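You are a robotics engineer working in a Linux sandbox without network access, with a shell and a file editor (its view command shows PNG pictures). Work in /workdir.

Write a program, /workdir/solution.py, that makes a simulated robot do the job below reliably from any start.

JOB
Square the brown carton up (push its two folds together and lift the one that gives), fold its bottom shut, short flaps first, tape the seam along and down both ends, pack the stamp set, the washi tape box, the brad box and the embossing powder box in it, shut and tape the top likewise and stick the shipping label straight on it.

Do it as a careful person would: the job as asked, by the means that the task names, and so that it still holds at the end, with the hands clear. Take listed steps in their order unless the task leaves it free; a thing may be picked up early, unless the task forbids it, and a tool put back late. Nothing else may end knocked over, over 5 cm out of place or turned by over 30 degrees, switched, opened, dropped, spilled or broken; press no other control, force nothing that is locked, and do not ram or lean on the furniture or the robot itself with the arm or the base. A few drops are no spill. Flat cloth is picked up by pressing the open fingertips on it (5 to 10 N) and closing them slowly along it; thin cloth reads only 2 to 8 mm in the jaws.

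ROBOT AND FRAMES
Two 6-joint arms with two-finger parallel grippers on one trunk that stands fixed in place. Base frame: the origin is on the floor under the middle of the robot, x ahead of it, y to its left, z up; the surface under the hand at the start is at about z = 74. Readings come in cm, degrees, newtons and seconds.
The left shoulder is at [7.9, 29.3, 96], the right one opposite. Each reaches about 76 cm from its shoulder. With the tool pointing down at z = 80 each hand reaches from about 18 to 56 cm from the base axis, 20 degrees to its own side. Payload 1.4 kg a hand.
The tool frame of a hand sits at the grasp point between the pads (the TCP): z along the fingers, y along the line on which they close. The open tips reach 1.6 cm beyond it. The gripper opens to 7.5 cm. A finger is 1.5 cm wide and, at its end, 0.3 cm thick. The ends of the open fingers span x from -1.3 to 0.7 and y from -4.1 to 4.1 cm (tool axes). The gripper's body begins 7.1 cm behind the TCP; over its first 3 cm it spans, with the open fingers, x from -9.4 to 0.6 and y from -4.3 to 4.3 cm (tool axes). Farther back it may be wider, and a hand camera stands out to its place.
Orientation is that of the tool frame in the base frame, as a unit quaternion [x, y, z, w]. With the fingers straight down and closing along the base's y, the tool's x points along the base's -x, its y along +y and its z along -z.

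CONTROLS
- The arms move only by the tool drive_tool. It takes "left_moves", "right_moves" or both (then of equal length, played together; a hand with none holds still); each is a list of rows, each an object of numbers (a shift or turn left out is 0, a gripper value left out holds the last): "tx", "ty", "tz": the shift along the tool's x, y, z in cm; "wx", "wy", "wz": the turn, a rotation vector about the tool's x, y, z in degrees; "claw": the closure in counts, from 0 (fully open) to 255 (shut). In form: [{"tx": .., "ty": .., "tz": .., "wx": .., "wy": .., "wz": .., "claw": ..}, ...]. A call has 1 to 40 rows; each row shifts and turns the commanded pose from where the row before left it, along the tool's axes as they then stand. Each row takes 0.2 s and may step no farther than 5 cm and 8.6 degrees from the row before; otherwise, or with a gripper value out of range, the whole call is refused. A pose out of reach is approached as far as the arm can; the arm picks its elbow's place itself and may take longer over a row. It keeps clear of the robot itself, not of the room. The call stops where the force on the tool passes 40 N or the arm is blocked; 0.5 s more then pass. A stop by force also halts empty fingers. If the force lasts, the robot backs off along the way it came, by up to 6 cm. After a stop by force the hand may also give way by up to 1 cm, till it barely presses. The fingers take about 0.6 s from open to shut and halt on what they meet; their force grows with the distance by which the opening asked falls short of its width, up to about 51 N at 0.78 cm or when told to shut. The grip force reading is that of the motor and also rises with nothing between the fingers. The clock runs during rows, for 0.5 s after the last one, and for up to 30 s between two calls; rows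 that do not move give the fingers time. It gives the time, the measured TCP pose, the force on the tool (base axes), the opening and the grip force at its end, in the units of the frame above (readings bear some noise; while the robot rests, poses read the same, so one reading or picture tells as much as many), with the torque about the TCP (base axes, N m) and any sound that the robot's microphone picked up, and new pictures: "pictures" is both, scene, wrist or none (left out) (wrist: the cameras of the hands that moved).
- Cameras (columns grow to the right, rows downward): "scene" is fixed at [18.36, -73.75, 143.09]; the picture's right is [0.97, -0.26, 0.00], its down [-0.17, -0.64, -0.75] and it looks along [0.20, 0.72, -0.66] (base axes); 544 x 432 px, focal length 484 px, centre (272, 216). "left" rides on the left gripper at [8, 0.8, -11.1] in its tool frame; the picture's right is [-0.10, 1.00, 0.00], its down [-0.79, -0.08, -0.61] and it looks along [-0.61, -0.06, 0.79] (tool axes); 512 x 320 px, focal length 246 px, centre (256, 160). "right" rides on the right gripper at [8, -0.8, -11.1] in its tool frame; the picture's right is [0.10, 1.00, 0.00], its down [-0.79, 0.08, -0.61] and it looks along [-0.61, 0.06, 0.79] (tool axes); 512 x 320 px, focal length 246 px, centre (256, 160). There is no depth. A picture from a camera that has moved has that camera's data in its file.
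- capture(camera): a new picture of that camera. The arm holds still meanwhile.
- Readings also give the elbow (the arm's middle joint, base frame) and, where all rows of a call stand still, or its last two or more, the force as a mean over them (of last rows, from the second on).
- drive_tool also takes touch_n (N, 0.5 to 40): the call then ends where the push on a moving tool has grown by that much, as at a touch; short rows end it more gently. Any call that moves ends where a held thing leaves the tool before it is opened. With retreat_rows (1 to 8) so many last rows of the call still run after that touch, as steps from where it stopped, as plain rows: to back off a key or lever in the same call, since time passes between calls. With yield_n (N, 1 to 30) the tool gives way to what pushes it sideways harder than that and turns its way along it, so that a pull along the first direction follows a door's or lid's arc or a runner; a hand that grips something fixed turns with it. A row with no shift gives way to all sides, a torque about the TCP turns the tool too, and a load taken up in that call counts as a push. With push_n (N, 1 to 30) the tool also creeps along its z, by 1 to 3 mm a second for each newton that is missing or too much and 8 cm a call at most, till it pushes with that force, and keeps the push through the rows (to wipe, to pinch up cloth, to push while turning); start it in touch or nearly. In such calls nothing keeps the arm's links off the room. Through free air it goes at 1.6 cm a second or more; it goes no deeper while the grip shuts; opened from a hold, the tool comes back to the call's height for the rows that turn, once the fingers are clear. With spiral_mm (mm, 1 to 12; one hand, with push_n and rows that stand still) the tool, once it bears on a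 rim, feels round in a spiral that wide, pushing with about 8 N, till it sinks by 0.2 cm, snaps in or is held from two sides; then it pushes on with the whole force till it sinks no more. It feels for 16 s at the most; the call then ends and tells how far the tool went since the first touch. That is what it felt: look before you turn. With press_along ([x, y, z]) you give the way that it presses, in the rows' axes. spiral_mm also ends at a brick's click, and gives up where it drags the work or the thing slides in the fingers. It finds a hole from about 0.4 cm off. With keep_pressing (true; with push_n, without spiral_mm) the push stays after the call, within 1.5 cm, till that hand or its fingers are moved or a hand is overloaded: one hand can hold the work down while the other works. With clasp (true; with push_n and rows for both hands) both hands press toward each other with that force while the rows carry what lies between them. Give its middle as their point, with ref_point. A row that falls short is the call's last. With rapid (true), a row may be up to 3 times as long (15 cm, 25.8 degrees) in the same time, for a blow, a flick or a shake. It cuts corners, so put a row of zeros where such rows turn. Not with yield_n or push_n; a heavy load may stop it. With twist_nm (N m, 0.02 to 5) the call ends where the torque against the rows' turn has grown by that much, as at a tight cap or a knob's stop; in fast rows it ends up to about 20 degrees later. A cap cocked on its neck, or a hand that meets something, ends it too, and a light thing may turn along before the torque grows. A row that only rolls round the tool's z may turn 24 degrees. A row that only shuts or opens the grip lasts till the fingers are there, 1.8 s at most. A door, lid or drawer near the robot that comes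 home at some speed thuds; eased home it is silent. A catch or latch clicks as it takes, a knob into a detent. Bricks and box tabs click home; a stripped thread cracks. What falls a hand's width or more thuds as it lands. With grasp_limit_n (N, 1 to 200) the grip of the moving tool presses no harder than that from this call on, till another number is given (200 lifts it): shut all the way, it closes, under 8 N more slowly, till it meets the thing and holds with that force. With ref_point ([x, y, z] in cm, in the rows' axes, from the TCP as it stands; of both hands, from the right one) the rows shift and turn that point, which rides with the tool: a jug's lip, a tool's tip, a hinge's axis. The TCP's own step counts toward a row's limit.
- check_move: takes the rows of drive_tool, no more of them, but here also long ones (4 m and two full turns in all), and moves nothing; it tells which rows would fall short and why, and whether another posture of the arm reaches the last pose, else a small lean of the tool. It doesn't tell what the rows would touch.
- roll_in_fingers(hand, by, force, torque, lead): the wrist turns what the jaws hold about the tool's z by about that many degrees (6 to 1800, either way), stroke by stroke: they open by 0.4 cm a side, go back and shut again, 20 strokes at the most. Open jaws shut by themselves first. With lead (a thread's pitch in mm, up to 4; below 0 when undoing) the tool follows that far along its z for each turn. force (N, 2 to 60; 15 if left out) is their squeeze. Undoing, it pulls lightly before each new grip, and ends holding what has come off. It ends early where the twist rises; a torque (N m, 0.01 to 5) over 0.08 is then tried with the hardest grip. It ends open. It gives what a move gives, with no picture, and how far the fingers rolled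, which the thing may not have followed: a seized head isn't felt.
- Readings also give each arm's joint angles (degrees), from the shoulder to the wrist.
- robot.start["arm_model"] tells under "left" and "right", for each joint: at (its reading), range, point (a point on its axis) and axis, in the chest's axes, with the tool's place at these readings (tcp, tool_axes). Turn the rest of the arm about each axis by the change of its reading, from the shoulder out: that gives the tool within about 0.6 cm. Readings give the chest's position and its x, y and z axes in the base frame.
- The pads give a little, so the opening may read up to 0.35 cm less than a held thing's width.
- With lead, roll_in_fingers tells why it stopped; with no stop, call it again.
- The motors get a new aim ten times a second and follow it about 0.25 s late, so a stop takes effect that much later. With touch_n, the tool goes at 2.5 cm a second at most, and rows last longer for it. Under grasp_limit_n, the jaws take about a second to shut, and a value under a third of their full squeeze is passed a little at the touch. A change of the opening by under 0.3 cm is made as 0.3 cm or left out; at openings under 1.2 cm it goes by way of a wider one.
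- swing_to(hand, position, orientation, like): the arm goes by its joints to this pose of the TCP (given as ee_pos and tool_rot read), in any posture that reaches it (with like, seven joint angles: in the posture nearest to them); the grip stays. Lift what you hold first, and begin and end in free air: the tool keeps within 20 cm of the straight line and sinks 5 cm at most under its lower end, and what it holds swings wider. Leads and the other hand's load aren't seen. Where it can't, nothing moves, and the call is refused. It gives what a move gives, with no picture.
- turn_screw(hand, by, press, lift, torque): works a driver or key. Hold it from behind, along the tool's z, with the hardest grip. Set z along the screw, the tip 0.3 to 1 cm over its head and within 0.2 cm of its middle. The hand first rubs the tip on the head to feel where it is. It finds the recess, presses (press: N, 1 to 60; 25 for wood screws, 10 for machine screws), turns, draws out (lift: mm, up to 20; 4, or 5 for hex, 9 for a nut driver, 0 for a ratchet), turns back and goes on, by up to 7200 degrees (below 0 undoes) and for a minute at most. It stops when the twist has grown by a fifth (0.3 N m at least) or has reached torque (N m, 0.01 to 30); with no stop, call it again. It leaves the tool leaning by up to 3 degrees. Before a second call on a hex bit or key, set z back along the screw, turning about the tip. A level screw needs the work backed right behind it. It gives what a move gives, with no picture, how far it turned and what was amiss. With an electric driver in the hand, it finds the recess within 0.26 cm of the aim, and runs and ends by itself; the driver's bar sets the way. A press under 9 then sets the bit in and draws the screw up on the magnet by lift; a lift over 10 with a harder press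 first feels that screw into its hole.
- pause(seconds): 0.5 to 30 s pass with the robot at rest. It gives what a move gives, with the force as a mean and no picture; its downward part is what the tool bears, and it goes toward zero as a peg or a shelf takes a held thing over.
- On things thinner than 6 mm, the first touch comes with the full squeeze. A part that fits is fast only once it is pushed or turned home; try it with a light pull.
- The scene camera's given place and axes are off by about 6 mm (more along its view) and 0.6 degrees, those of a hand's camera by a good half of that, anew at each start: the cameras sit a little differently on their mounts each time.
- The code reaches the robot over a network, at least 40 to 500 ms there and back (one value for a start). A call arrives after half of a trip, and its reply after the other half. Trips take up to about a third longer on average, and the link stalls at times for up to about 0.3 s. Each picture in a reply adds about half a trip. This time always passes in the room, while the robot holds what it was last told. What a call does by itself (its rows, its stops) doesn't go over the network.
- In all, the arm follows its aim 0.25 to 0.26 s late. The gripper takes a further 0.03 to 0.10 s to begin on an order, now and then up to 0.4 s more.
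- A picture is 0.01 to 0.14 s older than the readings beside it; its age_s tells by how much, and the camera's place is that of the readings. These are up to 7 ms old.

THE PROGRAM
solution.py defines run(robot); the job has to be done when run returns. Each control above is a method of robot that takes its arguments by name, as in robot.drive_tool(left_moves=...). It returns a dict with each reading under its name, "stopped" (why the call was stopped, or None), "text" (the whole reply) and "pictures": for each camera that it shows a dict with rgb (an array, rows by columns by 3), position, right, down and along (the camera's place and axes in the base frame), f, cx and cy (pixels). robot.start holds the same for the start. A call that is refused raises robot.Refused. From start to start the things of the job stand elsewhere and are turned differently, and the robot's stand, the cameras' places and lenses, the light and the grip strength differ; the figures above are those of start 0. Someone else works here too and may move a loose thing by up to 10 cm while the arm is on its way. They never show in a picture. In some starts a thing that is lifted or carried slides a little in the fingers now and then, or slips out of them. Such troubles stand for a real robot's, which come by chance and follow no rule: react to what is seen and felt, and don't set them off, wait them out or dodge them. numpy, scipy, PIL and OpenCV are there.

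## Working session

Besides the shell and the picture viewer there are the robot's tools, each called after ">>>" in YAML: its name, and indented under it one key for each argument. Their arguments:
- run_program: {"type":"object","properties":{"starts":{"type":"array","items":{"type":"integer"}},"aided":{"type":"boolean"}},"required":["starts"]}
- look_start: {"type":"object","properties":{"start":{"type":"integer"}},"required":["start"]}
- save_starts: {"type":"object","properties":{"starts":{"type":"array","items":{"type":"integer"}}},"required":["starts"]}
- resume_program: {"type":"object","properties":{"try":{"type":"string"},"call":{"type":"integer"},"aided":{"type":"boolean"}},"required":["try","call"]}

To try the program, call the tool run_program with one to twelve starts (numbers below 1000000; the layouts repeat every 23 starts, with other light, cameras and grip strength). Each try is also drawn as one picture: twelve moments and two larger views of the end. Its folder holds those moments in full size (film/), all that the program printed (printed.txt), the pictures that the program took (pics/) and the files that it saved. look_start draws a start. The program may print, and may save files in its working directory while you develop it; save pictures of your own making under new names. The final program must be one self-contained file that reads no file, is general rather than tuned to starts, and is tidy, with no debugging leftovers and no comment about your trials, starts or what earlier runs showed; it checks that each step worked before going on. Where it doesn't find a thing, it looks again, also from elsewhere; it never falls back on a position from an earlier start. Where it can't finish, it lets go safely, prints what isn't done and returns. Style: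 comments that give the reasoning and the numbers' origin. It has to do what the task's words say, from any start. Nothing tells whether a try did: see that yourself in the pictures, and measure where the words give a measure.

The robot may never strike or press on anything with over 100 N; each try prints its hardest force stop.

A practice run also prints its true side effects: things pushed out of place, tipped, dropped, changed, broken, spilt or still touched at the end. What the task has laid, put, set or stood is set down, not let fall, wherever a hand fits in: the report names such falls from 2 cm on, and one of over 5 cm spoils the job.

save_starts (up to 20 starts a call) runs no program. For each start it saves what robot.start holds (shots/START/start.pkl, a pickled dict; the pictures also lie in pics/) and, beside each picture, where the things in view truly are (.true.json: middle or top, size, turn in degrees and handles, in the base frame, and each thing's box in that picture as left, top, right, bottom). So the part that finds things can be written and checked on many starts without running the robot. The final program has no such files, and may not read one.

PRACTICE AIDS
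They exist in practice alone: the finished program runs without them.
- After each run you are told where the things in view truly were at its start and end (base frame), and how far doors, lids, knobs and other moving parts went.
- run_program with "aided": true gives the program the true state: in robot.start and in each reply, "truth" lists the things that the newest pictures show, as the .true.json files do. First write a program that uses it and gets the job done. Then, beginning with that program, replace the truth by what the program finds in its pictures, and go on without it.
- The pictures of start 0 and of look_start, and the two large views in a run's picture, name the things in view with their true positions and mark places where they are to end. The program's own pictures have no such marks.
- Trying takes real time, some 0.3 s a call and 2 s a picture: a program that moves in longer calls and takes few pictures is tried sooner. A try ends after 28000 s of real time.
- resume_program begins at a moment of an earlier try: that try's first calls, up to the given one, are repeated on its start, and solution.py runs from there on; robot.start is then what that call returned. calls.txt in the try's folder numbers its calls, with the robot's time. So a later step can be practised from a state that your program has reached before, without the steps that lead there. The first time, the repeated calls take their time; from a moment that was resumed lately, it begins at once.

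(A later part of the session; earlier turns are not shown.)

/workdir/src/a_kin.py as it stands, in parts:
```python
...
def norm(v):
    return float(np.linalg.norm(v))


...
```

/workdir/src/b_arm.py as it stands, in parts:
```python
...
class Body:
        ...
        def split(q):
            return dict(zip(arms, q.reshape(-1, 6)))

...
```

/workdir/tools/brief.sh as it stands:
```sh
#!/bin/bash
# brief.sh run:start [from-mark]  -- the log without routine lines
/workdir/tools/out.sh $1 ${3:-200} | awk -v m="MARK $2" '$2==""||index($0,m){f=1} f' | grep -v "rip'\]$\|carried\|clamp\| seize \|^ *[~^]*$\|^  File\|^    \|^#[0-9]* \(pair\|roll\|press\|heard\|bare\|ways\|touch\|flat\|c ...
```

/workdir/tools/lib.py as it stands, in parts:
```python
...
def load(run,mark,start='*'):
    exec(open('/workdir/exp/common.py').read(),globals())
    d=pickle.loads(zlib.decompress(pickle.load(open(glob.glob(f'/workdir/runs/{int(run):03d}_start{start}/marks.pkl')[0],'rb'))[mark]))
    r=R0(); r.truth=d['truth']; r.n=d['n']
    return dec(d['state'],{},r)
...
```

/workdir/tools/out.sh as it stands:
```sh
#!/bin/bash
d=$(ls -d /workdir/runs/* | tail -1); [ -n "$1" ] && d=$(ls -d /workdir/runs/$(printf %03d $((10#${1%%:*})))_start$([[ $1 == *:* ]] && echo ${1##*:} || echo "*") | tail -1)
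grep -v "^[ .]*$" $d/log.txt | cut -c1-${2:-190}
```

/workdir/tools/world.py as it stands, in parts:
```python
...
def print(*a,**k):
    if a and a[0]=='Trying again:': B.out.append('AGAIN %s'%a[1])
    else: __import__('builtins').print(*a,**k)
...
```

```bash
cd /workdir && for r in 100:2 100:5 101:14 107:1 107:7 107:6 107:4 100:13 100:15 101:0 101:3 101:8; do echo "== $r"; tools/out.sh $r 200 | grep -A3 " shorts " | grep -v "watch\|ways\|^--\|check" | cut -c1-150; done; grep -n "SLOTS" -A14 src/h_pack.py | head -60; grep -n "GOODS" -A8 src/c_things.py | head -40
```

```text
== 100:2
#227 shorts [-0.0 0.7 -0.0] [-0.0 -0.5 -0.0] true(37.5,-13.8,85.9,17.5) s87 b:157/163/-2/-2 t:1/0/1/1
#235 flaps [-3.0 96.0 0.0 102.0] true(37.1,-13.9,85.9,21.0) s88 b:96/100/-1/-1 t:1/0/1/1
#656 shorts [-0.0 0.6 -0.3] [0.0 -0.7 0.3] true(31.0,-24.2,79.0,15.7) s88 b:90/90/90/90 t:152/140/-1/-0
#664 flaps [-3.0 96.0 0.0 87.0] true(30.9,-24.0,79.0,16.0) s88 b:90/90/90/90 t:96/86/-1/-0
== 100:5
#248 shorts [0.3 0.2 0.5] [-0.2 -0.6 0.1] true(39.1,-21.4,85.9,18.3) s88 b:156/157/-2/-2 t:0/0/1/0
#256 flaps [-3.0 96.0 0.0 99.0] true(38.6,-21.1,85.9,21.3) s89 b:95/99/-1/-1 t:0/0/1/0
#735 shorts [-0.1 0.5 -0.8] [-0.2 -0.5 0.3] true(38.8,-13.6,79.0,13.6) s89 b:90/90/90/90 t:154/139/-3/1
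#743 flaps [-3.0 96.0 3.0 87.0] true(38.7,-13.5,79.0,14.2) s89 b:90/90/90/90 t:96/86/-2/1
== 101:14
#226 shorts [0.3 0.4 0.2] [-0.3 -0.1 0.1] true(40.1,-17.2,85.9,18.0) s87 b:156/151/-2/-2 t:0/0/1/1
#234 flaps [-3.0 96.0 -3.0 96.0] true(39.8,-17.0,85.9,21.3) s89 b:96/95/-1/-1 t:0/0/1/1
#752 shorts [0.5 0.7 -0.3] [-0.2 0.1 -0.1] true(39.8,-12.9,79.0,11.0) s87 b:90/90/90/90 t:150/135/-1/-1
#760 flaps [-3.0 93.0 0.0 90.0] true(39.8,-12.8,79.0,11.0) s87 b:90/90/90/90 t:94/91/-1/-1
== 107:1
#212 shorts [0.0 0.7 -0.0] [-0.0 -0.5 0.3] true(40.0,-16.1,85.9,9.6) s87 b:157/160/-2/-2 t:0/0/1/1
#220 flaps [-3.0 99.0 -3.0 99.0] true(39.7,-16.4,85.9,12.5) s88 b:96/99/-1/-1 t:0/0/1/1
#656 shorts [-0.2 0.9 -0.6] [0.0 -0.4 0.3] true(39.6,-23.9,79.0,14.8) s90 b:90/90/90/90 t:151/142/-1/-0
#664 flaps [-3.0 99.0 0.0 87.0] true(39.5,-23.9,79.0,15.6) s90 b:90/90/90/90 t:96/86/-1/-0
== 107:7
#192 shorts [-0.1 0.5 0.1] [-0.0 -0.4 0.3] true(39.4,-15.2,85.9,9.0) s87 b:157/157/-2/-1 t:0/-0/2/1
#200 flaps [-3.0 99.0 0.0 99.0] true(39.1,-15.2,85.9,11.4) s88 b:96/97/-1/-1 t:0/-0/1/1
#654 shorts [0.1 1.0 -0.7] [-0.1 -0.7 -0.0] true(37.1,-23.2,79.0,14.2) s87 b:90/90/90/90 t:156/142/-1/-0
#662 flaps [-3.0 96.0 0.0 93.0] true(36.6,-23.0,79.0,16.2) s87 b:90/90/90/90 t:97/91/-1/-0
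== 107:6
#193 shorts [-0.3 0.4 0.1] [0.1 -0.4 -0.0] true(39.0,-15.8,85.9,5.1) s87 b:156/157/-2/-2 t:1/-0/1/1
#201 flaps [-3.0 96.0 0.0 99.0] true(38.7,-15.8,85.9,7.9) s89 b:95/97/-1/-1 t:1/-0/1/1
#662 shorts [0.1 0.8 -0.4] [-0.0 -0.5 -0.3] true(38.3,-21.4,79.0,11.9) s87 b:90/90/90/90 t:148/142/-1/-0
#670 flaps [-3.0 93.0 0.0 87.0] true(38.1,-21.4,79.0,12.2) s87 b:90/90/90/90 t:93/86/-1/-0
== 107:4
#236 shorts [-0.0 0.1 0.2] [-0.1 -0.4 0.2] true(46.0,-17.4,85.9,18.1) s88 b:157/151/-2/-2 t:0/0/1/1
#244 flaps [0.0 96.0 0.0 96.0] true(45.8,-17.2,85.9,19.2) s89 b:96/96/-1/-1 t:0/0/1/1
#825 shorts [0.2 -0.6 0.6] [0.0 -0.2 0.2] true(46.3,-13.2,79.0,13.9) s88 b:90/90/90/90 t:132/134/-1/-1
#833 flaps [-3.0 87.0 0.0 87.0] true(46.3,-13.2,79.0,13.9) s88 b:90/90/90/90 t:80/84/-1/-1
== 100:13
#206 shorts [-0.0 0.6 -0.1] [-0.0 -0.5 0.1] true(39.9,-13.8,85.9,16.2) s87 b:157/161/-1/-1 t:1/-0/1/1
#214 flaps [-3.0 96.0 0.0 99.0] true(39.4,-13.8,85.9,18.6) s89 b:96/100/-1/-1 t:1/-0/1/1
== 100:15
#209 shorts [0.3 0.3 0.2] [-0.2 -0.7 0.0] true(40.5,-13.3,85.9,18.6) s87 b:157/156/-2/-2 t:0/0/1/1
#217 flaps [-3.0 93.0 0.0 93.0] true(40.0,-13.1,85.9,22.8) s88 b:96/97/-1/-1 t:0/0/1/1
#827 shorts [0.0 0.4 0.2] [0.0 -0.6 -0.1] true(40.4,-13.1,79.0,13.4) s88 b:90/90/90/90 t:147/140/-0/-0
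#835 flaps [-3.0 96.0 0.0 87.0] true(40.2,-12.9,79.0,13.6) s88 b:90/90/90/90 t:95/86/-0/-0
== 101:0
#218 shorts [-0.1 0.8 -0.2] [-0.2 -0.5 0.3] true(38.9,-14.2,85.9,2.8) s88 b:158/163/-2/-1 t:1/0/1/0
#226 flaps [-3.0 99.0 0.0 99.0] true(38.5,-14.5,85.9,6.2) s89 b:96/99/-1/-1 t:1/0/1/0
Trying again: the flaps do not lie down
== 101:3
== 101:8
#220 shorts [0.2 0.4 0.7] [-0.1 -0.3 0.1] true(40.4,-19.9,85.9,17.1) s87 b:156/152/-2/-2 t:0/-0/1/1
#228 flaps [-3.0 99.0 0.0 99.0] true(40.1,-19.7,85.9,19.2) s88 b:96/97/-1/-1 t:0/-0/1/1
#727 shorts [0.5 0.1 0.9] [0.1 -0.6 0.0] true(39.9,-13.8,79.0,12.5) s87 b:90/90/90/90 t:132/142/-1/0
#735 flaps [-3.0 90.0 0.0 93.0] true(39.9,-13.8,79.0,12.5) s87 b:90/90/90/90 t:90/92/-1/0
8:SLOTS = dict(zip(GOODS, (((3.2, -5.6, 18), (10, 2)), ((-2.6, 2.4, -8), (-6, -1.6)),
9-                         ((-2.4, -6.3, 0), (12, 1.6)), ((3.3, 2.8, 15), (-3, -2.1)))))
10-DROOP = 10  # degrees by which the label hangs below the fingers' line
11-
12-
13-class PackWork(TapeWork):
14-    def __init__(self, robot):
15-        super().__init__(robot)
16-        self.lifted = []  # the boxes that have been held over the carton
17-        self.label_stage = "on the feeder"
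18-
19-    @staticmethod
20-    def box_aim(thing, p, R, way):
21-        """The fingers 1.9 cm deep on the box's long sides; the jaws straighten a box that lies askew in them."""
22-        pitch, along, turned = way
--
32:        (x, y, tilt), grip = SLOTS[thing.name]
33-        length, width, height = thing.solids[0][1]
34-        z = CARD - HEIGHT / 2 + height / 2 * cos(tilt) + width / 2 * abs(sin(tilt))
35-        return [self.box_aim(thing, carton.p + carton.R @ V(x * across, y * along, z + up), carton.R @ Ry(-lean) @ Rz(90), (*grip, 0))
36-                for across, along, up, lean in ((0.1, 0.7, 17.5, 22), (0.2, 0.85, 11, 4 + tilt / 3), (1, 1, 5, tilt), (1, 1, 0, tilt))]
37-
38-    def rate_packing(self, carton):
39-        """Best where the right hand reaches in and a hand's width is left between the carton and the boxes."""
40-        goods = [self.things[name] for name in GOODS]
41-        aims = [aim for thing in goods for aim in self.slot_aims(carton, thing)]
42-        waiting = [box for thing in goods if thing.p is not None for box in thing.boxes()]
43-        return min(self.rate(self.right, aims, self.obstacles(self.carton)[1:], (), 5),
44-                   max(clearance(carton.balls(), waiting) / 4 - 0.5, 0.1))
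45-
46-    def pick(self, arm, thing, way):
--
63:        ways = [(*SLOTS[thing.name][1], turned) for turned in (0, 180)]
64-        return best(ways, lambda way: self.rate_grip(self.right, thing, place, way), 3)
65-
66-    def grips(self, thing, place):
67-        """The good ways for either hand to take a box, each with its rating."""
68-        arms = [arm for arm in self.arms if norm((place - shoulder(arm.sign))[:2]) < 68]
69-        grips = [(arm, (-pitch, 0, turned + skew)) for skew in (0, 15, -15, 28, -28) for pitch in (0, 15, 30, -15, 45, -30)
70-                 for turned in (0, 180) for arm in arms]
71-        for arm, way in grips:
72-            rating = self.rate_grip(arm, thing, place, way) - abs(wrap(way[2], 180)) / 25
73-            if rating > -0.3:
74-                yield arm, way, rating
75-
76-    def relay(self, thing):
77-        """Set a box down where the right hand can take it the way it has to go in; False if there is no way to."""
--
190:        for aside in np.sign(SLOTS[thing.name][0][0]) * V(0, 0.6, -0.6, 1.1):
191-            self.move({arm: hover.moved(aside * carton.R[:, 0])}, step=1.2)
192-            self.settle(arm, within=0.3)
193-            self.move({arm: floor.moved(aside * carton.R[:, 0])}, step=0.8)
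194-            self.note("slot", thing, carton.R.T @ (arm.point() - arm.aim.p))
195-            if arm.point()[2] < floor.p[2] + 1.2:
196-                break
197-        else:
198-            self.move({arm: [hover, entry, above]}, step=1.5)
199-            raise Trouble("the %s does not go down" % thing.name)
200-        arm.cargo, self.put_back = NOTHING, None
201-        self.grip({arm: arm.width + 1.1})
6:GOODS = {"stamp set": (7.8, 4.8, 3.0), "washi tape box": (7.2, 4.6, 3.8), "brad box": (6.4, 4.2, 2.4),
7-         "embossing powder box": (6.8, 4.4, 3.4)}
8-# The tape gun's frame: x from the handle to the roller, y to the blade's side, z along the roll's axle.
9-ROLL, ROLLER, GUN_HEIGHT = V(3.8, 0.9, 0), V(14.15, -5.05, 0), 2.9
10-LABEL_HEIGHT = 7.5
11-# The carton between its creases: width, length, height; its flaps' reach and the card's thickness.
12-WIDTH, LENGTH, HEIGHT, FLAP, CARD = 14.0, 20.0, 9.6, 7.1, 0.35
13-
14-
--
38:    things = [Thing(name, size[2] / 2, [(name, CUBE * size)], [(O, size)]) for name, size in GOODS.items()]
39-    handle = V(-8.65, -1.85, -0.1) + CUBE * (12.7, 2.05, 3.35)
40-    things.append(Thing("tape gun", GUN_HEIGHT, [("red", ring(ROLL + 2.65 * Z, 3.75)), ("red", handle)],
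41-                        [((-8.7, -1.8, 0), (13, 2.3, 3.6)), (ROLL, (9.8, 9.8, 5.6)), ((12, -3, 0), (6.5, 6, 5.6))]))
42-    things.append(Thing("label", LABEL_HEIGHT, [("white", CUBE * (11.4, 7.6, 0))],
43-                        [(O, (11.4, 7.6, 0.2)), ((2.6, 0, -3.8), (11.8, 12, 7.5))]))
44-    return {thing.name: thing for thing in things}
45-
46-
```

```bash
cd /workdir && sed -n 1,262p src/h_pack.py
```

```text
# --------------------------------------------------------------------- packing

# For each box: its place in the carton with the hand's lean to the robot, and the grip (pitch, and how far off its
# middle). These leave the most room between the hand, the walls and the boxes before it, and keep the wrist's motor
# off the far long flap. The low boxes go under one short flap and the other end stays empty, so both can bend deep.
SLOTS = dict(zip(GOODS, (((3.2, -5.6, 18), (10, 2)), ((-2.6, 2.4, -8), (-6, -1.6)),
                         ((-2.4, -6.3, 0), (12, 1.6)), ((3.3, 2.8, 15), (-3, -2.1)))))
DROOP = 10  # degrees by which the label hangs below the fingers' line


class PackWork(TapeWork):
    def __init__(self, robot):
        super().__init__(robot)
        self.lifted = []  # the boxes that have been held over the carton
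        self.label_stage = "on the feeder"

    @staticmethod
    def box_aim(thing, p, R, way):
        """The fingers 1.9 cm deep on the box's long sides; the jaws straighten a box that lies askew in them."""
        pitch, along, turned = way
        I = R @ Rz(turned)
        return Aim(p + R @ V(along * np.sign(cos(turned)), 0, thing.height - 0.3), I @ Ry(pitch) @ DOWN, O)

    def rate_grip(self, arm, thing, place, way):
        aim = self.box_aim(thing, *thing.on_table(place), way)
        return self.rate(arm, [aim, backed(aim, 3), backed(aim, 10), aim.moved(7 * Z)], self.obstacles(thing)[1:], (), 6.8)

    def slot_aims(self, carton, thing):
        """From above the flaps down to the floor."""
        (x, y, tilt), grip = SLOTS[thing.name]
        length, width, height = thing.solids[0][1]
        z = CARD - HEIGHT / 2 + height / 2 * cos(tilt) + width / 2 * abs(sin(tilt))
        return [self.box_aim(thing, carton.p + carton.R @ V(x * across, y * along, z + up), carton.R @ Ry(-lean) @ Rz(90), (*grip, 0))
                for across, along, up, lean in ((0.1, 0.7, 17.5, 22), (0.2, 0.85, 11, 4 + tilt / 3), (1, 1, 5, tilt), (1, 1, 0, tilt))]

    def rate_packing(self, carton):
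        """Best where the right hand reaches in and a hand's width is left between the carton and the boxes."""
        goods = [self.things[name] for name in GOODS]
        aims = [aim for thing in goods for aim in self.slot_aims(carton, thing)]
        waiting = [box for thing in goods if thing.p is not None for box in thing.boxes()]
        return min(self.rate(self.right, aims, self.obstacles(self.carton)[1:], (), 5),
                   max(clearance(carton.balls(), waiting) / 4 - 0.5, 0.1))

    def pick(self, arm, thing, way):
        self.seize(arm, thing, lambda place: self.box_aim(thing, *thing.on_table(place), way), 6.8, thing.solids[0][1][1])
        p, R = arm.aim.pose()
        arm.cargo = np.c_[(thing.boxes()[0].corners() - p) @ R, np.full(8, 0.3)]
        self.put_back = functools.partial(self.set_down, arm, thing, arm.aim, thing.place())
        self.move({arm: arm.aim.moved(7 * Z)})

    def set_down(self, arm, thing, aim, place):
        if arm.width > 1.5:
            self.go({arm: aim.moved(7 * Z)}, but=[thing])
            self.move({arm: aim.moved(1.5 * Z)})
            self.settle(arm)
            self.move({arm: aim.moved(-0.3 * Z)}, step=0.6)
            thing.p, thing.R = thing.on_table(place)
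        self.let_go(arm, 6.5)

    def plan_direct(self, thing, place):
        ways = [(*SLOTS[thing.name][1], turned) for turned in (0, 180)]
        return best(ways, lambda way: self.rate_grip(self.right, thing, place, way), 3)

    def grips(self, thing, place):
        """The good ways for either hand to take a box, each with its rating."""
        arms = [arm for arm in self.arms if norm((place - shoulder(arm.sign))[:2]) < 68]
        grips = [(arm, (-pitch, 0, turned + skew)) for skew in (0, 15, -15, 28, -28) for pitch in (0, 15, 30, -15, 45, -30)
                 for turned in (0, 180) for arm in arms]
        for arm, way in grips:
            rating = self.rate_grip(arm, thing, place, way) - abs(wrap(way[2], 180)) / 25
            if rating > -0.3:
                yield arm, way, rating

    def relay(self, thing):
        """Set a box down where the right hand can take it the way it has to go in; False if there is no way to."""
        start, boxes = thing.place(), self.obstacles(thing)[1:] + STAND
        grips = sorted(self.grips(thing, start), key=lambda g: -min(g[2], 2.5))[:8]
        spots = [V(x, y, TABLE + 2) for x in np.arange(self.near_edge + 5, 58, 2.5) for y in np.arange(-44, start[1] + 12, 2.5)]
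        spots = [p for p in spots if grips and clearance(V(*p, 6)[None], boxes) > 0]
        spots.sort(key=lambda p: norm(p[:2] - start[:2]))
        goals = [place for p in spots for place in (V(*p[:2], yaw) for yaw in range(-90, 90, 30))
                 if self.plan_direct(thing, place)[1] > 2]

        def rate(option):
            (arm, way, rating), goal, turned = option
            return min(rating + 1, self.rate_grip(arm, thing, goal, (way[0], 0, turned)))

        option, rating = best(itertools.product(grips, goals, (0, 180)), rate, 2.2)
        self.note("relay", thing, start, len(goals), len(grips), option and (option[0][0].side, option[0][1:], option[1:]), rating)
        if rating < 0:
            return False
        (arm, way, _), goal, turned = option
        self.park(self.other(arm))
        self.pick(arm, thing, way)
        self.set_down(arm, thing, self.box_aim(thing, *thing.on_table(goal), (way[0], 0, turned)), goal)
        return True

    @staticmethod
    def pull_aim(arm, thing, shift, way, share, up=0.0, force=0.0):
        """The back of the shut fingertips on a box's top, near its trailing edge so that it does not tip."""
        pitch, swing, roll = way
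        room = np.array(thing.solids[0][1][:2]) / 2 - 1.2
        p = thing.p + thing.height * Z - unit(shift) * (room / (np.abs(unit(shift) @ thing.R)[:2] + 1e-6)).min()
        out = Rz(math.degrees(math.atan2(*(thing.p - shoulder(arm.sign))[1::-1])) + swing)
        return Aim(p + share * shift + up * Z, out @ Ry(-pitch) @ Rz(roll) @ DOWN, TIP,
                   force * (0.5 * min(share, 1) * unit(shift) - Z))

    def rate_spot(self, thing, place):
        """By the best grip there; a place that is only nearer to the middle of the hands' reach is worth a little, too."""
        nearer = (norm(thing.p[:2] - (35, -5)) - norm(place[:2] - (35, -5))) / 20
        return max(nearer, best(self.grips(thing, place), lambda grip: grip[2], 2.5)[1])

    def make_room(self):
        """Slide the box that is nearest to the carton farther off."""
        balls = self.carton.balls()

        def gap(thing, place):
            return clearance(balls, [Box(*thing.on_table(place), thing.solids[0][1])])

        goods = [self.things[name] for name in GOODS if self.things[name].p is not None]
        if goods:
            thing = min(goods, key=lambda thing: gap(thing, thing.place()))
            self.watch(thing, self.left)
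            self.pull(thing, lambda place: min(self.rate_spot(thing, place), (gap(thing, place) - gap(thing, thing.place())) / 3))

    def pull(self, thing, worth):
        """Slide a box under a fingertip to a place that is worth more."""
        start, boxes = thing.place(), self.obstacles(thing)[1:]
        corners = np.c_[thing.boxes()[0].corners(), np.zeros(8)]
        gap = min(1, clearance(corners, boxes) - 0.2)

        def hand(option):
            shift, arm, way = option
            return self.rate(arm, [self.pull_aim(arm, thing, shift, way, *key) for key in ((0, 0, 4), (1, 0, 4), (0, 6), (1, 6))], boxes)

        def plan(shift):
            goal = start + shift
            if goal[0] < self.near_edge + 5 or min(clearance(corners + k * V(*shift, 0), boxes) for k in (0.3, 0.6, 1)) < gap:
                return None, -9
            ways = itertools.product([shift], self.arms, itertools.product((25, 40, 55, 65), (0, 30, -30), (90, -90)))
            option, rating = best(ways, hand, 2.5)
            return option, min(rating, worth(goal)) if rating > 0 else rating

        shifts = [Rz(angle) @ V(far, 0, 0) for far in (6, 10, 14) for angle in (180, 150, 210, 120, 240, 90, 270, 60, 300, 30, 330, 0)]
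        option, rating = best(map(plan, shifts), lambda plan: plan[1], 2.2)[0]
        self.note("pull", thing, start, option and (option[0], option[1].side, option[2]), rating)
        if rating < 0:
            raise Trouble("the %s is out of reach" % thing.name)
        shift, arm, way = option

        def aim(*key):
            return self.pull_aim(arm, thing, shift, way, *key)

        self.park(self.other(arm))
        self.go({arm: aim(0, 6)}, {arm: 0})
        self.confirm(thing, arm)
        self.move({arm: aim(0, 1.5)})
        self.settle(arm)
        self.move({arm: [aim(0), aim(0, 0, 4), aim(0.2, 0, 4), aim(1, 0, 4), aim(1)]}, step=0.7)
        self.move({arm: aim(1, 6)})
        thing.p = thing.p + shift

    def fetch(self, thing):
        """Get a box into the right hand."""
        for _ in range(6):
            self.watch(thing, min(self.arms, key=lambda a: norm(shoulder(a.sign) - thing.p)))
            way, rating = self.plan_direct(thing, thing.place())
            if rating > 0.8:
                self.park(self.left)
                return self.pick(self.right, thing, way)
            if not self.relay(thing):
                self.pull(thing, functools.partial(self.rate_spot, thing))
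        raise Trouble("the right hand cannot take the " + thing.name)

    def lower(self, thing):
        """Set the box on the carton's floor; if it lands on a neighbour or a flap, try a little beside."""
        arm = self.right
        self.go({arm: self.slot_aims(self.carton, thing)[0]}, but=[thing])
        self.watch_carton(arm, views=self.look(arm))
        carton = self.carton
        above, entry, hover, floor = aims = self.slot_aims(carton, thing)
        if self.rate(arm, aims, self.obstacles(carton, thing)[1:], (), 5) < -0.5:
            raise Trouble("the carton is not where it was")
        self.lifted.append(thing)
        self.move({arm: above})
        self.settle(arm)
        self.move({arm: entry}, step=1.2)
        for aside in np.sign(SLOTS[thing.name][0][0]) * V(0, 0.6, -0.6, 1.1):
            self.move({arm: hover.moved(aside * carton.R[:, 0])}, step=1.2)
            self.settle(arm, within=0.3)
            self.move({arm: floor.moved(aside * carton.R[:, 0])}, step=0.8)
            self.note("slot", thing, carton.R.T @ (arm.point() - arm.aim.p))
            if arm.point()[2] < floor.p[2] + 1.2:
                break
        else:
            self.move({arm: [hover, entry, above]}, step=1.5)
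            raise Trouble("the %s does not go down" % thing.name)
        arm.cargo, self.put_back = NOTHING, None
        self.grip({arm: arm.width + 1.1})
        self.move({arm: [hover, entry, above]}, step=1.5)

    def in_carton(self, thing):
        """Whether a third of the box's top, at least, shows through the carton's opening."""
        carton = self.carton
        grid = np.array(list(itertools.product(np.arange(-6.5, 7, 0.5), np.arange(-9.5, 10, 0.5), [3 - HEIGHT / 2])))
        points = carton.p + grid @ carton.R.T
        for attempt in range(4):
            for view in self.peer(self.right, points[::40], 28, 42, lean=0.25) if attempt else self.look(self.right):
                shown = view.shows(thing.name, points) & ~carton.hides(view.eye[0], points, -1)
                self.note("inside", thing, shown.sum() / 4)
                if shown.sum() / 4 > 10:
                    return True
        return False

    def pack(self, thing):
        self.know_carton()
        if thing not in self.lifted or not self.in_carton(thing):
            self.bring(self.rate_packing, (15, 5, 25), V(40, -20), 0)
            self.fetch(thing)
            self.lower(thing)
            if not self.in_carton(thing):
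                raise Trouble("the %s is not in the carton" % thing.name)
        thing.p = None

    def close_up(self):
        """Slide the tall boxes up to the low ones under a fingertip, so that a short flap can pass them."""
        self.know_carton()
        arm, carton = self.right, self.carton
        for name in list(GOODS)[:0:-2]:
            x, y, tilt = SLOTS[name][0]

            def aim(slid, up, force=0):
                p = V(x, y + 0.3 - slid, CARD - HEIGHT / 2 + GOODS[name][2] + up)
                return Aim(carton.p + carton.R @ p, carton.R @ Ry(-tilt) @ Rz(90) @ Ry(5 * slid - 13) @ DOWN, TIP,
                           -force * carton.R @ V(0, 0.5 * (slid > 0), 1))

            above, entry = self.slot_aims(carton, self.things[name])[:2]
            self.go({arm: above}, {arm: 0})
            self.check_carton()
            self.move({arm: [entry, aim(0, 3)]}, step=1.5)
            self.settle(arm)
            self.move({arm: [aim(0, 0), aim(0, 0, 3), aim(2, 0, 3)]}, step=0.5)
            self.note("slid", carton.R.T @ (arm.point() - arm.aim.p))
            self.move({arm: [aim(1.8, 0), aim(1.8, 3), entry, above]}, step=1.5)
        self.watched = []

    # ------------------------------------------------------------------ labelling

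    @staticmethod
    def label_aim(p, R, x, z, pitch):
        """The fingers one above the other, pointing along the label."""
        return Aim(p + R @ V(x, 0, z), R @ Ry(-pitch) @ Rz(-90) @ DOWN, O)

    def laying_aims(self, carton):
        """The label hangs from the fingers, so its far end lands first and the hand backs away as it sinks."""
        top, R = carton.p + (HEIGHT / 2 + CARD) * Z, carton.R @ Rz(-90)
        return [self.label_aim(top, R, x, z, 55) for x, z in ((-2.5, 13), (-2.5, 9), (-3, 7), (-4, 5), (-5, 3), (-5.5, 1.6))]

    @staticmethod
    def dab_aim(carton, x, y, up=0.0, force=0.0):
```

```bash
cd /workdir && tools/brief.sh 107:4 spread | sed -n 1,60p | cut -c1-170; cat tools/pics.py
```

```text
MARK spread 529 t 1064.7
#532 relay stamp [49.3 -0.3 -83.9] 19 8 (left ((-15 0 0) 2.6) ([47.9 -1.5 -30] 0)) 3.6 
#572 watch C(44.3,-26.1,4.9 s90) 0.25 [0 -24 0 -27] true(44.9,-25.4,79,4.2) s88 b:93/93/90/90 t:-24/-23/-0/1
#578 slot stamp [-0.3 -0.1 0.2] 
#581 inside stamp 36.8 
MARK stamp 581 t 1157.4
#584 relay washi [45.8 8.8 -22.5] 55 8 (left ((0 0 0) 3.7) ([42.9 3.5 -90] 0)) 4 
#613 watch C(44.4,-25.8,3.7 s90) 0.3 [0 -24 0 -27] true(44.9,-25.4,79,4.2) s88 b:93/90/90/90 t:-24/-23/-0/1
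#621 slot washi [-0.1 0.1 0.2] 
#624 inside washi 37.5 
MARK washi 624 t 1222.5
#627 relay brad  [59.3 -3.6 -45.3] 41 5 (left ((-45 0 0) 3.9) ([55.4 -4 -30] 0)) 4 
#667 watch C(44.2,-26.1,4.9 s90) 0.25 [0 -24 0 -27] true(44.8,-25.4,79,4.5) s88 b:90/90/90/90 t:-24/-23/-0/1
#673 slot brad  [-0.1 -0.1 0.5] 
#676 inside brad  25 
MARK brad  676 t 1300.2
#679 relay embos [56.6 9.8 -0.4] 51 8 (left ((-30 0 0) 4) ([45.4 1 -60] 0)) 4 
#715 watch C(42.9,-25.8,4 s90) 0.25 [0 -24 0 -27] true(43.5,-25.3,79,5.4) s88 b:90/90/90/90 t:-24/-23/-1/-1
#724 slot embos [-0.3 0.1 0.1] 
#727 inside embos 38.2 
MARK embos 727 t 1373.2
#735 slid [-0.6 -0.2 -0] 
#745 slid [-0.4 -0.3 -0.1] 
MARK closed 746 t 1403.3
#751 watch C(42.8,-25.7,5 s90) 0.36 [0 -24 0 -27] true(43.5,-25.3,79,5.4) s88 b:90/90/90/90 t:-24/-23/-1/-1
#751 flaps [-3 -24 0 -27] true(43.5,-25.3,79,5.4) s88 b:90/90/90/90 t:-24/-23/-1/-1
#751 bring -34.9 C(46,-14,15 s90) 2.7 
#770 watch C(46,-14.1,13.9 s90) 0.3 [-3 -24 0 -27] true(46.5,-13.6,79,14.2) s88 b:90/90/90/90 t:-20/-20/-1/-1
#770 flaps [0 -21 0 -21] true(46.5,-13.6,79,14.2) s88 b:90/90/90/90 t:-20/-20/-1/-1
#818 watch C(45.8,-13.4,13.2 s90) 0.29 [0 54 0 54] true(46.3,-13.2,79,13.9) s88 b:90/90/90/90 t:52/48/-1/-1
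#818 flaps [-3 54 0 48] true(46.3,-13.2,79,13.9) s88 b:90/90/90/90 t:52/48/-1/-1
#833 watch C(45.7,-13.8,14 s90) 0.37 [-3 88 0 88] true(46.3,-13.2,79,13.9) s88 b:90/90/90/90 t:80/84/-1/-1
#833 flaps [-3 87 0 87] true(46.3,-13.2,79,13.9) s88 b:90/90/90/90 t:80/84/-1/-1
Trying again: the flaps jam
#873 watch C(46.1,-13.3,20.9 s90) 0.32 [15 87 15 87] true(46.9,-12.7,79,20.8) s88 b:90/90/90/90 t:80/85/1/20
#873 flaps [0 75 21 87] true(46.9,-12.7,79,20.8) s88 b:90/90/90/90 t:80/85/1/20
#873 bring -0.38 C(46,-10,5 s90) -0.24 
Trying again: no place for the carton where the hands have room
#881 watch C(46.1,-13,20.4 s90) 0.46 [0 75 21 87] true(46.9,-12.7,79,20.8) s88 b:90/90/90/90 t:80/85/1/20
#881 flaps [0 75 21 84] true(46.9,-12.7,79,20.8) s88 b:90/90/90/90 t:80/85/1/20
#881 bring -0.38 C(46,-14,15 s90) -0.24 
Trying again: no place for the carton where the hands have room
#889 watch C(46,-13.1,20.8 s90) 0.42 [0 75 21 84] true(46.9,-12.7,79,20.8) s88 b:90/90/90/90 t:80/85/1/20
#889 flaps [0 78 21 84] true(46.9,-12.7,79,20.8) s88 b:90/90/90/90 t:80/85/1/20
#889 bring -0.38 C(46,-10,5 s90) -0.24 
ark(name,b)
<run_path>.NoRoom: no place for the carton where the hands have room
# pics.py run cols scale call[:cam] ...   (pictures by call number from log.pkl)
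import sys,glob,pickle,cv2,numpy as np
r=sys.argv[1].split(':'); L=pickle.load(open(glob.glob(f'/workdir/runs/{int(r[0]):03d}_start'+(r[1] if len(r)>1 else '*')+'/log.pkl')[0],'rb'))
cols=int(sys.argv[2]); s=float(sys.argv[3]); ims=[]
if len(sys.argv)==4: print(' '.join('%d%s'%(e['n'],k[0]) for e in L for k in e['pictures'])); sys.exit()
for a in sys.argv[4:]:
    n,*c=a.split(':'); lo,hi=(n.split('-')*2)[:2]
    for e in L:
        for k,p in e['pictures'].items():
            if int(lo)<=e['n']<=int(hi) and (not c or k[0] in c[0]):
                i=cv2.imdecode(p['rgb'],1)[...,::-1]; i=cv2.resize(i,None,fx=s,fy=s,interpolation=cv2.INTER_CUBIC if s>1 else cv2.INTER_AREA).copy()
                cv2.putText(i,'%d %s'%(e['n'],k),(3,12),0,.42,(0,255,255),1); ims.append(i)
h=max(i.shape[0] for i in ims); w=max(i.shape[1] for i in ims); M=np.zeros(((len(ims)+cols-1)//cols*h,cols*w,3),'u1')
for k,i in enumerate(ims): r,c=divmod(k,cols); M[r*h:r*h+i.shape[0],c*w:c*w+i.shape[1]]=i
cv2.imwrite('/workdir/v/a.png',M)
```

```bash
cd /workdir && python tools/pics.py 107:4 1 1 | tr ' ' '\n' | awk '{n=$0+0} n>=725 && n<=835' | tr '\n' ' '; python tools/pics.py 107:4 3 1 746-775:lr 814-833:lr
```

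```text
727r 729s 730l 731r 738s 739l 740r 748l 750r 751s 754s 755l 756r 767l 769r 770s 773s 774l 775r 815l 817r 818s 820s 821l 822r 830l 832r 833s 
```

View /workdir/v/a.png

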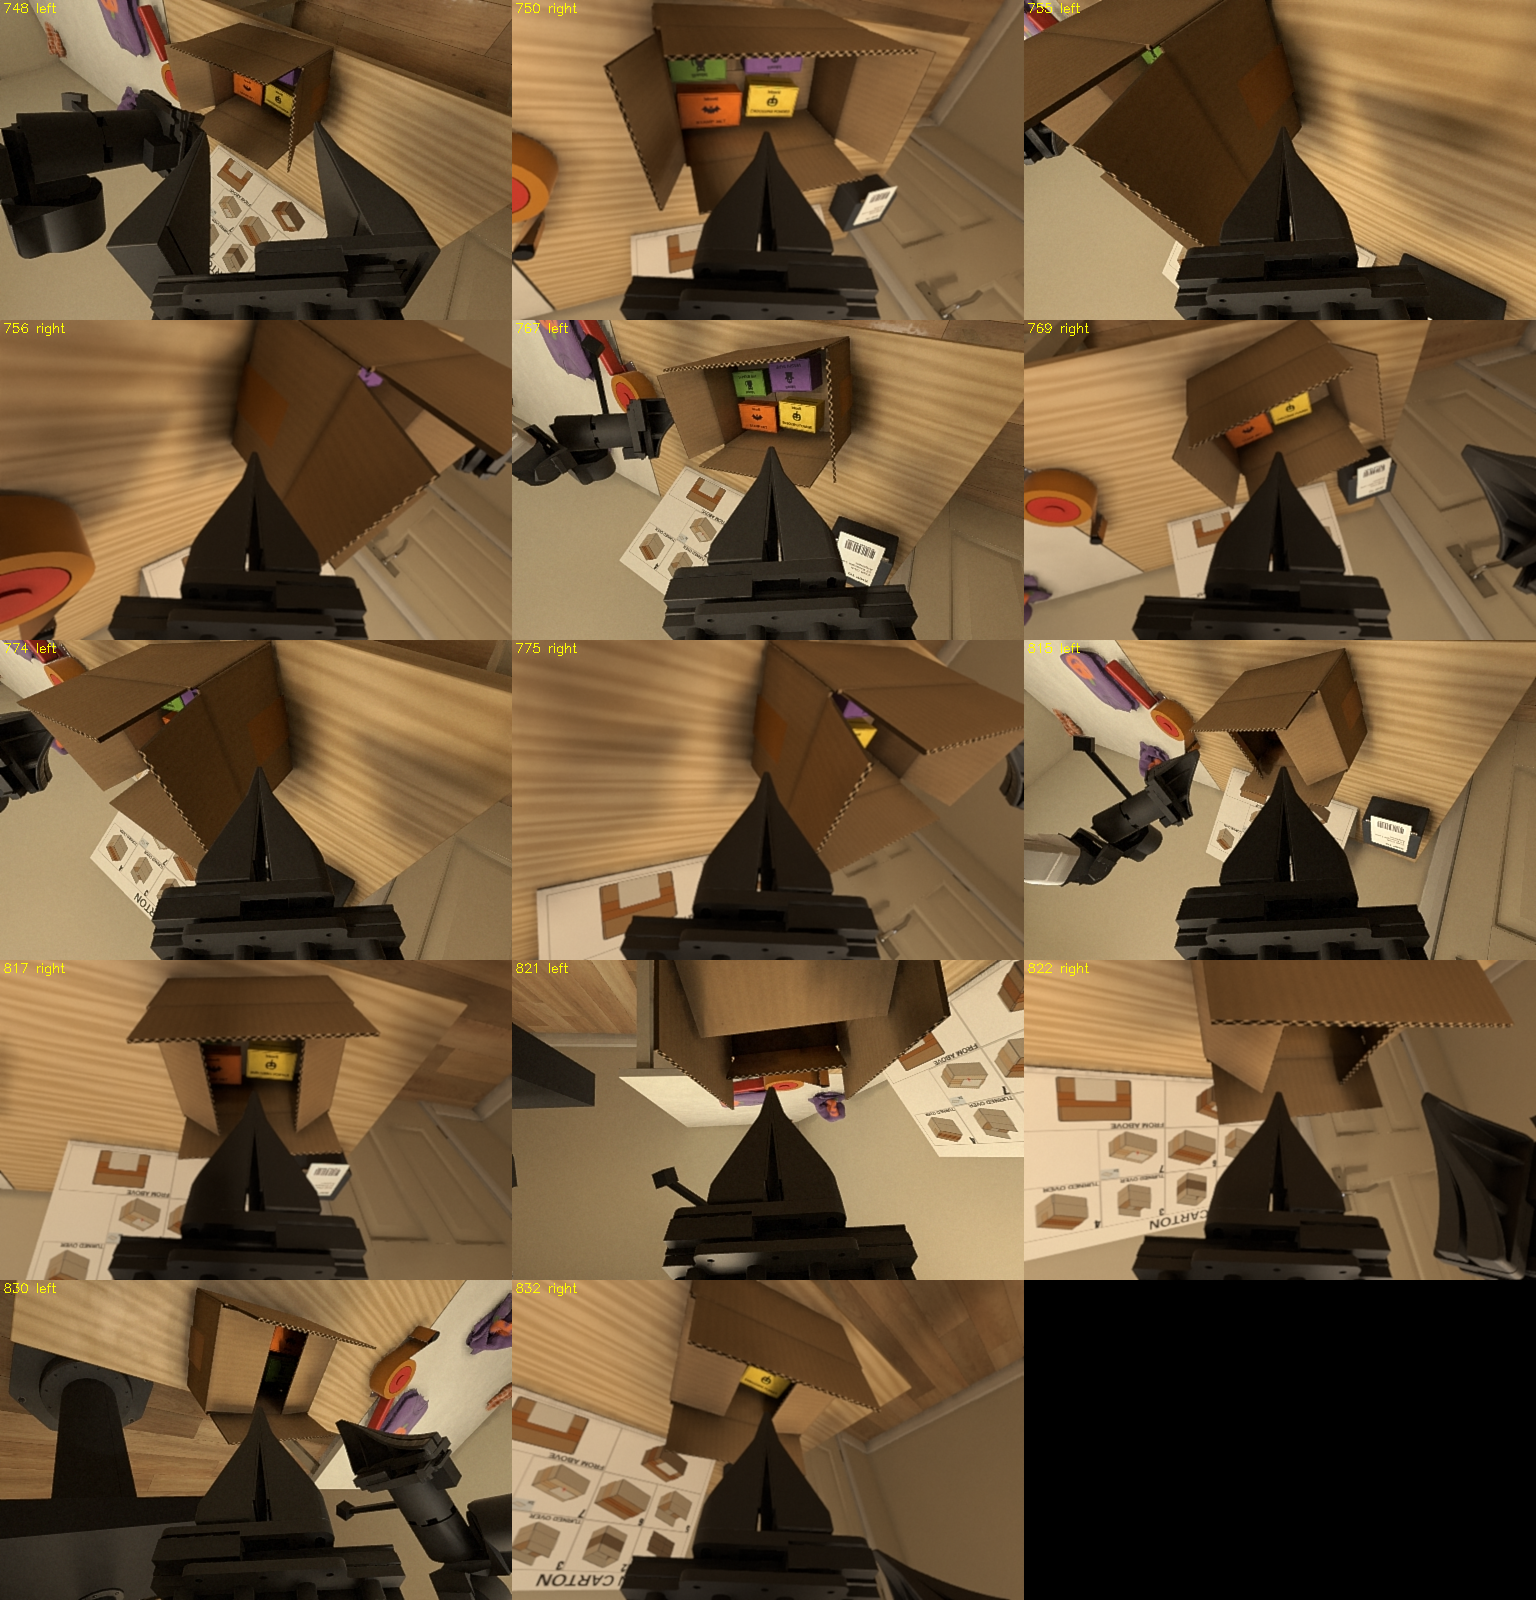

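```bash
cd /workdir && cat > tools/inside.py <<'E'
import sys,glob,pickle,numpy as np
for a in sys.argv[1:]:
    r=a.split(':'); d=glob.glob(f'/workdir/runs/{int(r[0]):03d}_start{r[1]}')[0]
    L=pickle.load(open(d+'/log.pkl','rb')); marks={l.split('MARK')[1].split()[0]:int(l.split('MARK')[1].split()[1]) for l in open(d+'/log.txt') if 'MARK' in l}
    if 'closed' not in marks: continue
    print(a,marks['embos'],marks['closed'])
    last=None
    for e in L:
        if not marks['embos']-3<=e['n']<=marks.get('shut2',9999): continue
        T={t['name']:t for t in e['truth'] or []}
        if not all('brown carton %s wall'%s in T for s in ('left','right')): continue
        l,rr=[np.array(T['brown carton %s wall'%s]['centre']) for s in ('left','right')]; y=(l-rr)*np.sign((l-rr)[1]); y/=np.linalg.norm(y); m=(l+rr)/2; x=np.cross(y,[0,0,1])
        s=''
        for n,t in T.items():
            for k in ('washi','embos','stamp','brad'):
                if k in n: p=np.array(t['centre'])-m; s+=' %s(%.1f,%.1f,%.1f)'%(k,p@x,p@y,p[2])
        s=' '.join(sorted(s.split()))
        if s and s!=last and 'washi' in s: print('  ',e['n'],s); last=s
E
python tools/inside.py 107:4 107:1 107:7 107:6 101:8 100:15 | cut -c1-120 | head -70
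```

```text
107:4 727 746
   727 brad(-2.1,-6.6,-3.1) embos(3.1,2.8,-2.6) stamp(3.8,-5.7,-2.8) washi(-3.2,2.3,-2.4)
   738 brad(-2.1,-6.6,-3.1) embos(3.2,2.7,-2.6) stamp(3.8,-5.7,-2.8) washi(-3.2,2.3,-2.4)
   769 brad(-2.0,-6.7,-3.1) embos(3.2,2.7,-2.6) stamp(3.8,-5.7,-2.8) washi(-3.2,2.3,-2.4)
   817 brad(-2.1,-6.7,-3.1) embos(3.2,2.7,-2.6) stamp(3.8,-5.7,-2.8) washi(-3.3,2.3,-2.4)
107:1 578 592
   578 brad(-2.2,-6.8,-3.0) embos(3.3,2.3,-2.6) stamp(4.0,-6.0,-2.7) washi(-2.9,2.2,-2.4)
   587 brad(-2.1,-6.7,-3.1) embos(3.3,1.3,-2.7) stamp(4.0,-6.1,-2.8) washi(-2.9,2.2,-2.4)
   594 brad(-2.1,-6.7,-3.1) embos(3.3,1.3,-2.7) stamp(4.0,-6.1,-2.8) washi(-3.0,0.4,-2.5)
   646 brad(-2.2,-6.6,-3.1) embos(3.2,1.4,-2.7) stamp(4.0,-6.1,-2.8) washi(-3.0,0.4,-2.5)
   661 brad(-2.1,-6.7,-3.1) embos(3.1,1.4,-2.7) stamp(4.0,-6.0,-2.8) washi(-3.1,0.4,-2.6)
107:7 577 591
   577 brad(-2.2,-6.1,-3.1) embos(3.7,2.8,-2.6) stamp(3.8,-5.7,-2.8) washi(-2.7,2.5,-2.4)
   586 brad(-2.1,-6.2,-3.1) embos(3.6,1.7,-2.7) stamp(3.8,-5.8,-2.8) washi(-2.6,2.4,-2.4)
   593 brad(-2.1,-6.2,-3.1) embos(3.6,1.7,-2.7) stamp(3.8,-5.8,-2.8) washi(-2.7,0.8,-2.5)
   642 brad(-2.2,-6.2,-3.1) embos(3.6,1.7,-2.7) stamp(3.7,-5.7,-2.8) washi(-2.7,0.8,-2.5)
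   648 embos(3.6,1.7,-2.7) stamp(3.7,-5.7,-2.8) washi(-2.7,0.8,-2.5)
   649 embos(3.6,1.7,-2.7) washi(-2.7,0.8,-2.5)
   659 brad(-2.2,-6.1,-3.1) embos(3.7,1.6,-2.7) stamp(3.8,-5.8,-2.8) washi(-2.6,0.8,-2.5)
107:6 587 605
   587 brad(-2.1,-6.6,-3.1) embos(3.1,2.4,-2.6) stamp(3.9,-5.6,-2.8) washi(-3.3,2.0,-2.4)
   598 brad(-2.1,-6.6,-3.1) embos(3.1,1.6,-2.7) stamp(3.8,-5.7,-2.8) washi(-3.3,2.0,-2.4)
   607 brad(-2.1,-6.6,-3.1) embos(3.1,1.6,-2.7) stamp(3.8,-5.7,-2.8) washi(-3.4,0.4,-2.5)
   653 brad(-2.2,-6.5,-3.1) embos(3.1,1.6,-2.7) stamp(3.8,-5.8,-2.8) washi(-3.5,0.5,-2.5)
   654 embos(3.1,1.6,-2.7) washi(-3.5,0.5,-2.5)
   667 brad(-2.1,-6.6,-3.1) embos(3.2,1.7,-2.7) stamp(3.8,-5.7,-2.8) washi(-3.4,0.5,-2.5)
   673 embos(3.2,1.7,-2.7) washi(-3.4,0.5,-2.5)
   710 embos(3.1,1.7,-2.7) stamp(3.8,-5.7,-2.8) washi(-3.5,0.4,-2.5)
101:8 624 641
   624 brad(-1.9,-6.5,-3.1) embos(3.3,2.8,-2.6) stamp(3.9,-5.5,-2.8) washi(-3.0,2.4,-2.4)
   636 brad(-2.0,-6.5,-3.1) embos(3.3,1.7,-2.7) stamp(3.8,-5.7,-2.8) washi(-3.1,2.4,-2.4)
   643 brad(-2.0,-6.5,-3.1) embos(3.3,1.7,-2.7) stamp(3.8,-5.7,-2.8) washi(-3.1,1.5,-2.5)
   662 brad(-1.9,-6.5,-3.1) embos(3.3,1.7,-2.7) stamp(3.9,-5.7,-2.8) washi(-3.1,1.5,-2.5)
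   717 brad(-2.0,-6.6,-3.1) embos(3.3,1.7,-2.7) stamp(3.8,-5.8,-2.8) washi(-3.1,1.4,-2.5)
   723 embos(3.3,1.7,-2.7) stamp(3.8,-5.8,-2.8) washi(-3.1,1.4,-2.5)
   724 embos(3.3,1.7,-2.7) washi(-3.1,1.4,-2.5)
   732 brad(-1.9,-6.5,-3.1) embos(3.3,1.7,-2.7) stamp(4.0,-5.7,-2.8) washi(-3.1,1.3,-2.5)
   738 embos(3.3,1.7,-2.7) stamp(4.0,-5.7,-2.8) washi(-3.1,1.3,-2.5)
   739 embos(3.3,1.7,-2.7) washi(-3.1,1.3,-2.5)
   774 embos(3.3,1.7,-2.7) stamp(3.9,-5.8,-2.8) washi(-3.1,1.3,-2.5)
100:15 733 752
   733 brad(-2.1,-6.6,-3.1) embos(3.3,3.3,-2.6) stamp(3.8,-5.7,-2.8) washi(-3.3,2.1,-2.4)
   744 brad(-2.1,-6.6,-3.1) embos(3.4,2.0,-2.7) stamp(3.8,-5.7,-2.8) washi(-3.3,2.1,-2.4)
   754 brad(-2.1,-6.6,-3.1) embos(3.4,2.0,-2.7) stamp(3.8,-5.7,-2.8) washi(-3.1,0.3,-2.5)
   762 brad(-2.1,-6.6,-3.1) washi(-3.1,0.3,-2.5)
   774 brad(-2.1,-6.6,-3.1) embos(3.5,2.0,-2.7) stamp(3.8,-5.7,-2.8) washi(-3.1,0.3,-2.5)
   818 brad(-2.1,-6.6,-3.1) embos(3.4,2.1,-2.7) stamp(3.8,-5.7,-2.8) washi(-3.0,0.4,-2.5)
   832 brad(-2.1,-6.7,-3.1) embos(3.4,1.8,-2.7) stamp(3.8,-5.8,-2.8) washi(-3.1,0.3,-2.5)
   839 brad(-2.1,-6.7,-3.1) stamp(3.8,-5.8,-2.8) washi(-3.1,0.3,-2.5)
   873 brad(-2.1,-6.6,-3.1) embos(3.4,1.8,-2.7) stamp(3.9,-5.7,-2.8) washi(-3.1,0.3,-2.5)
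```

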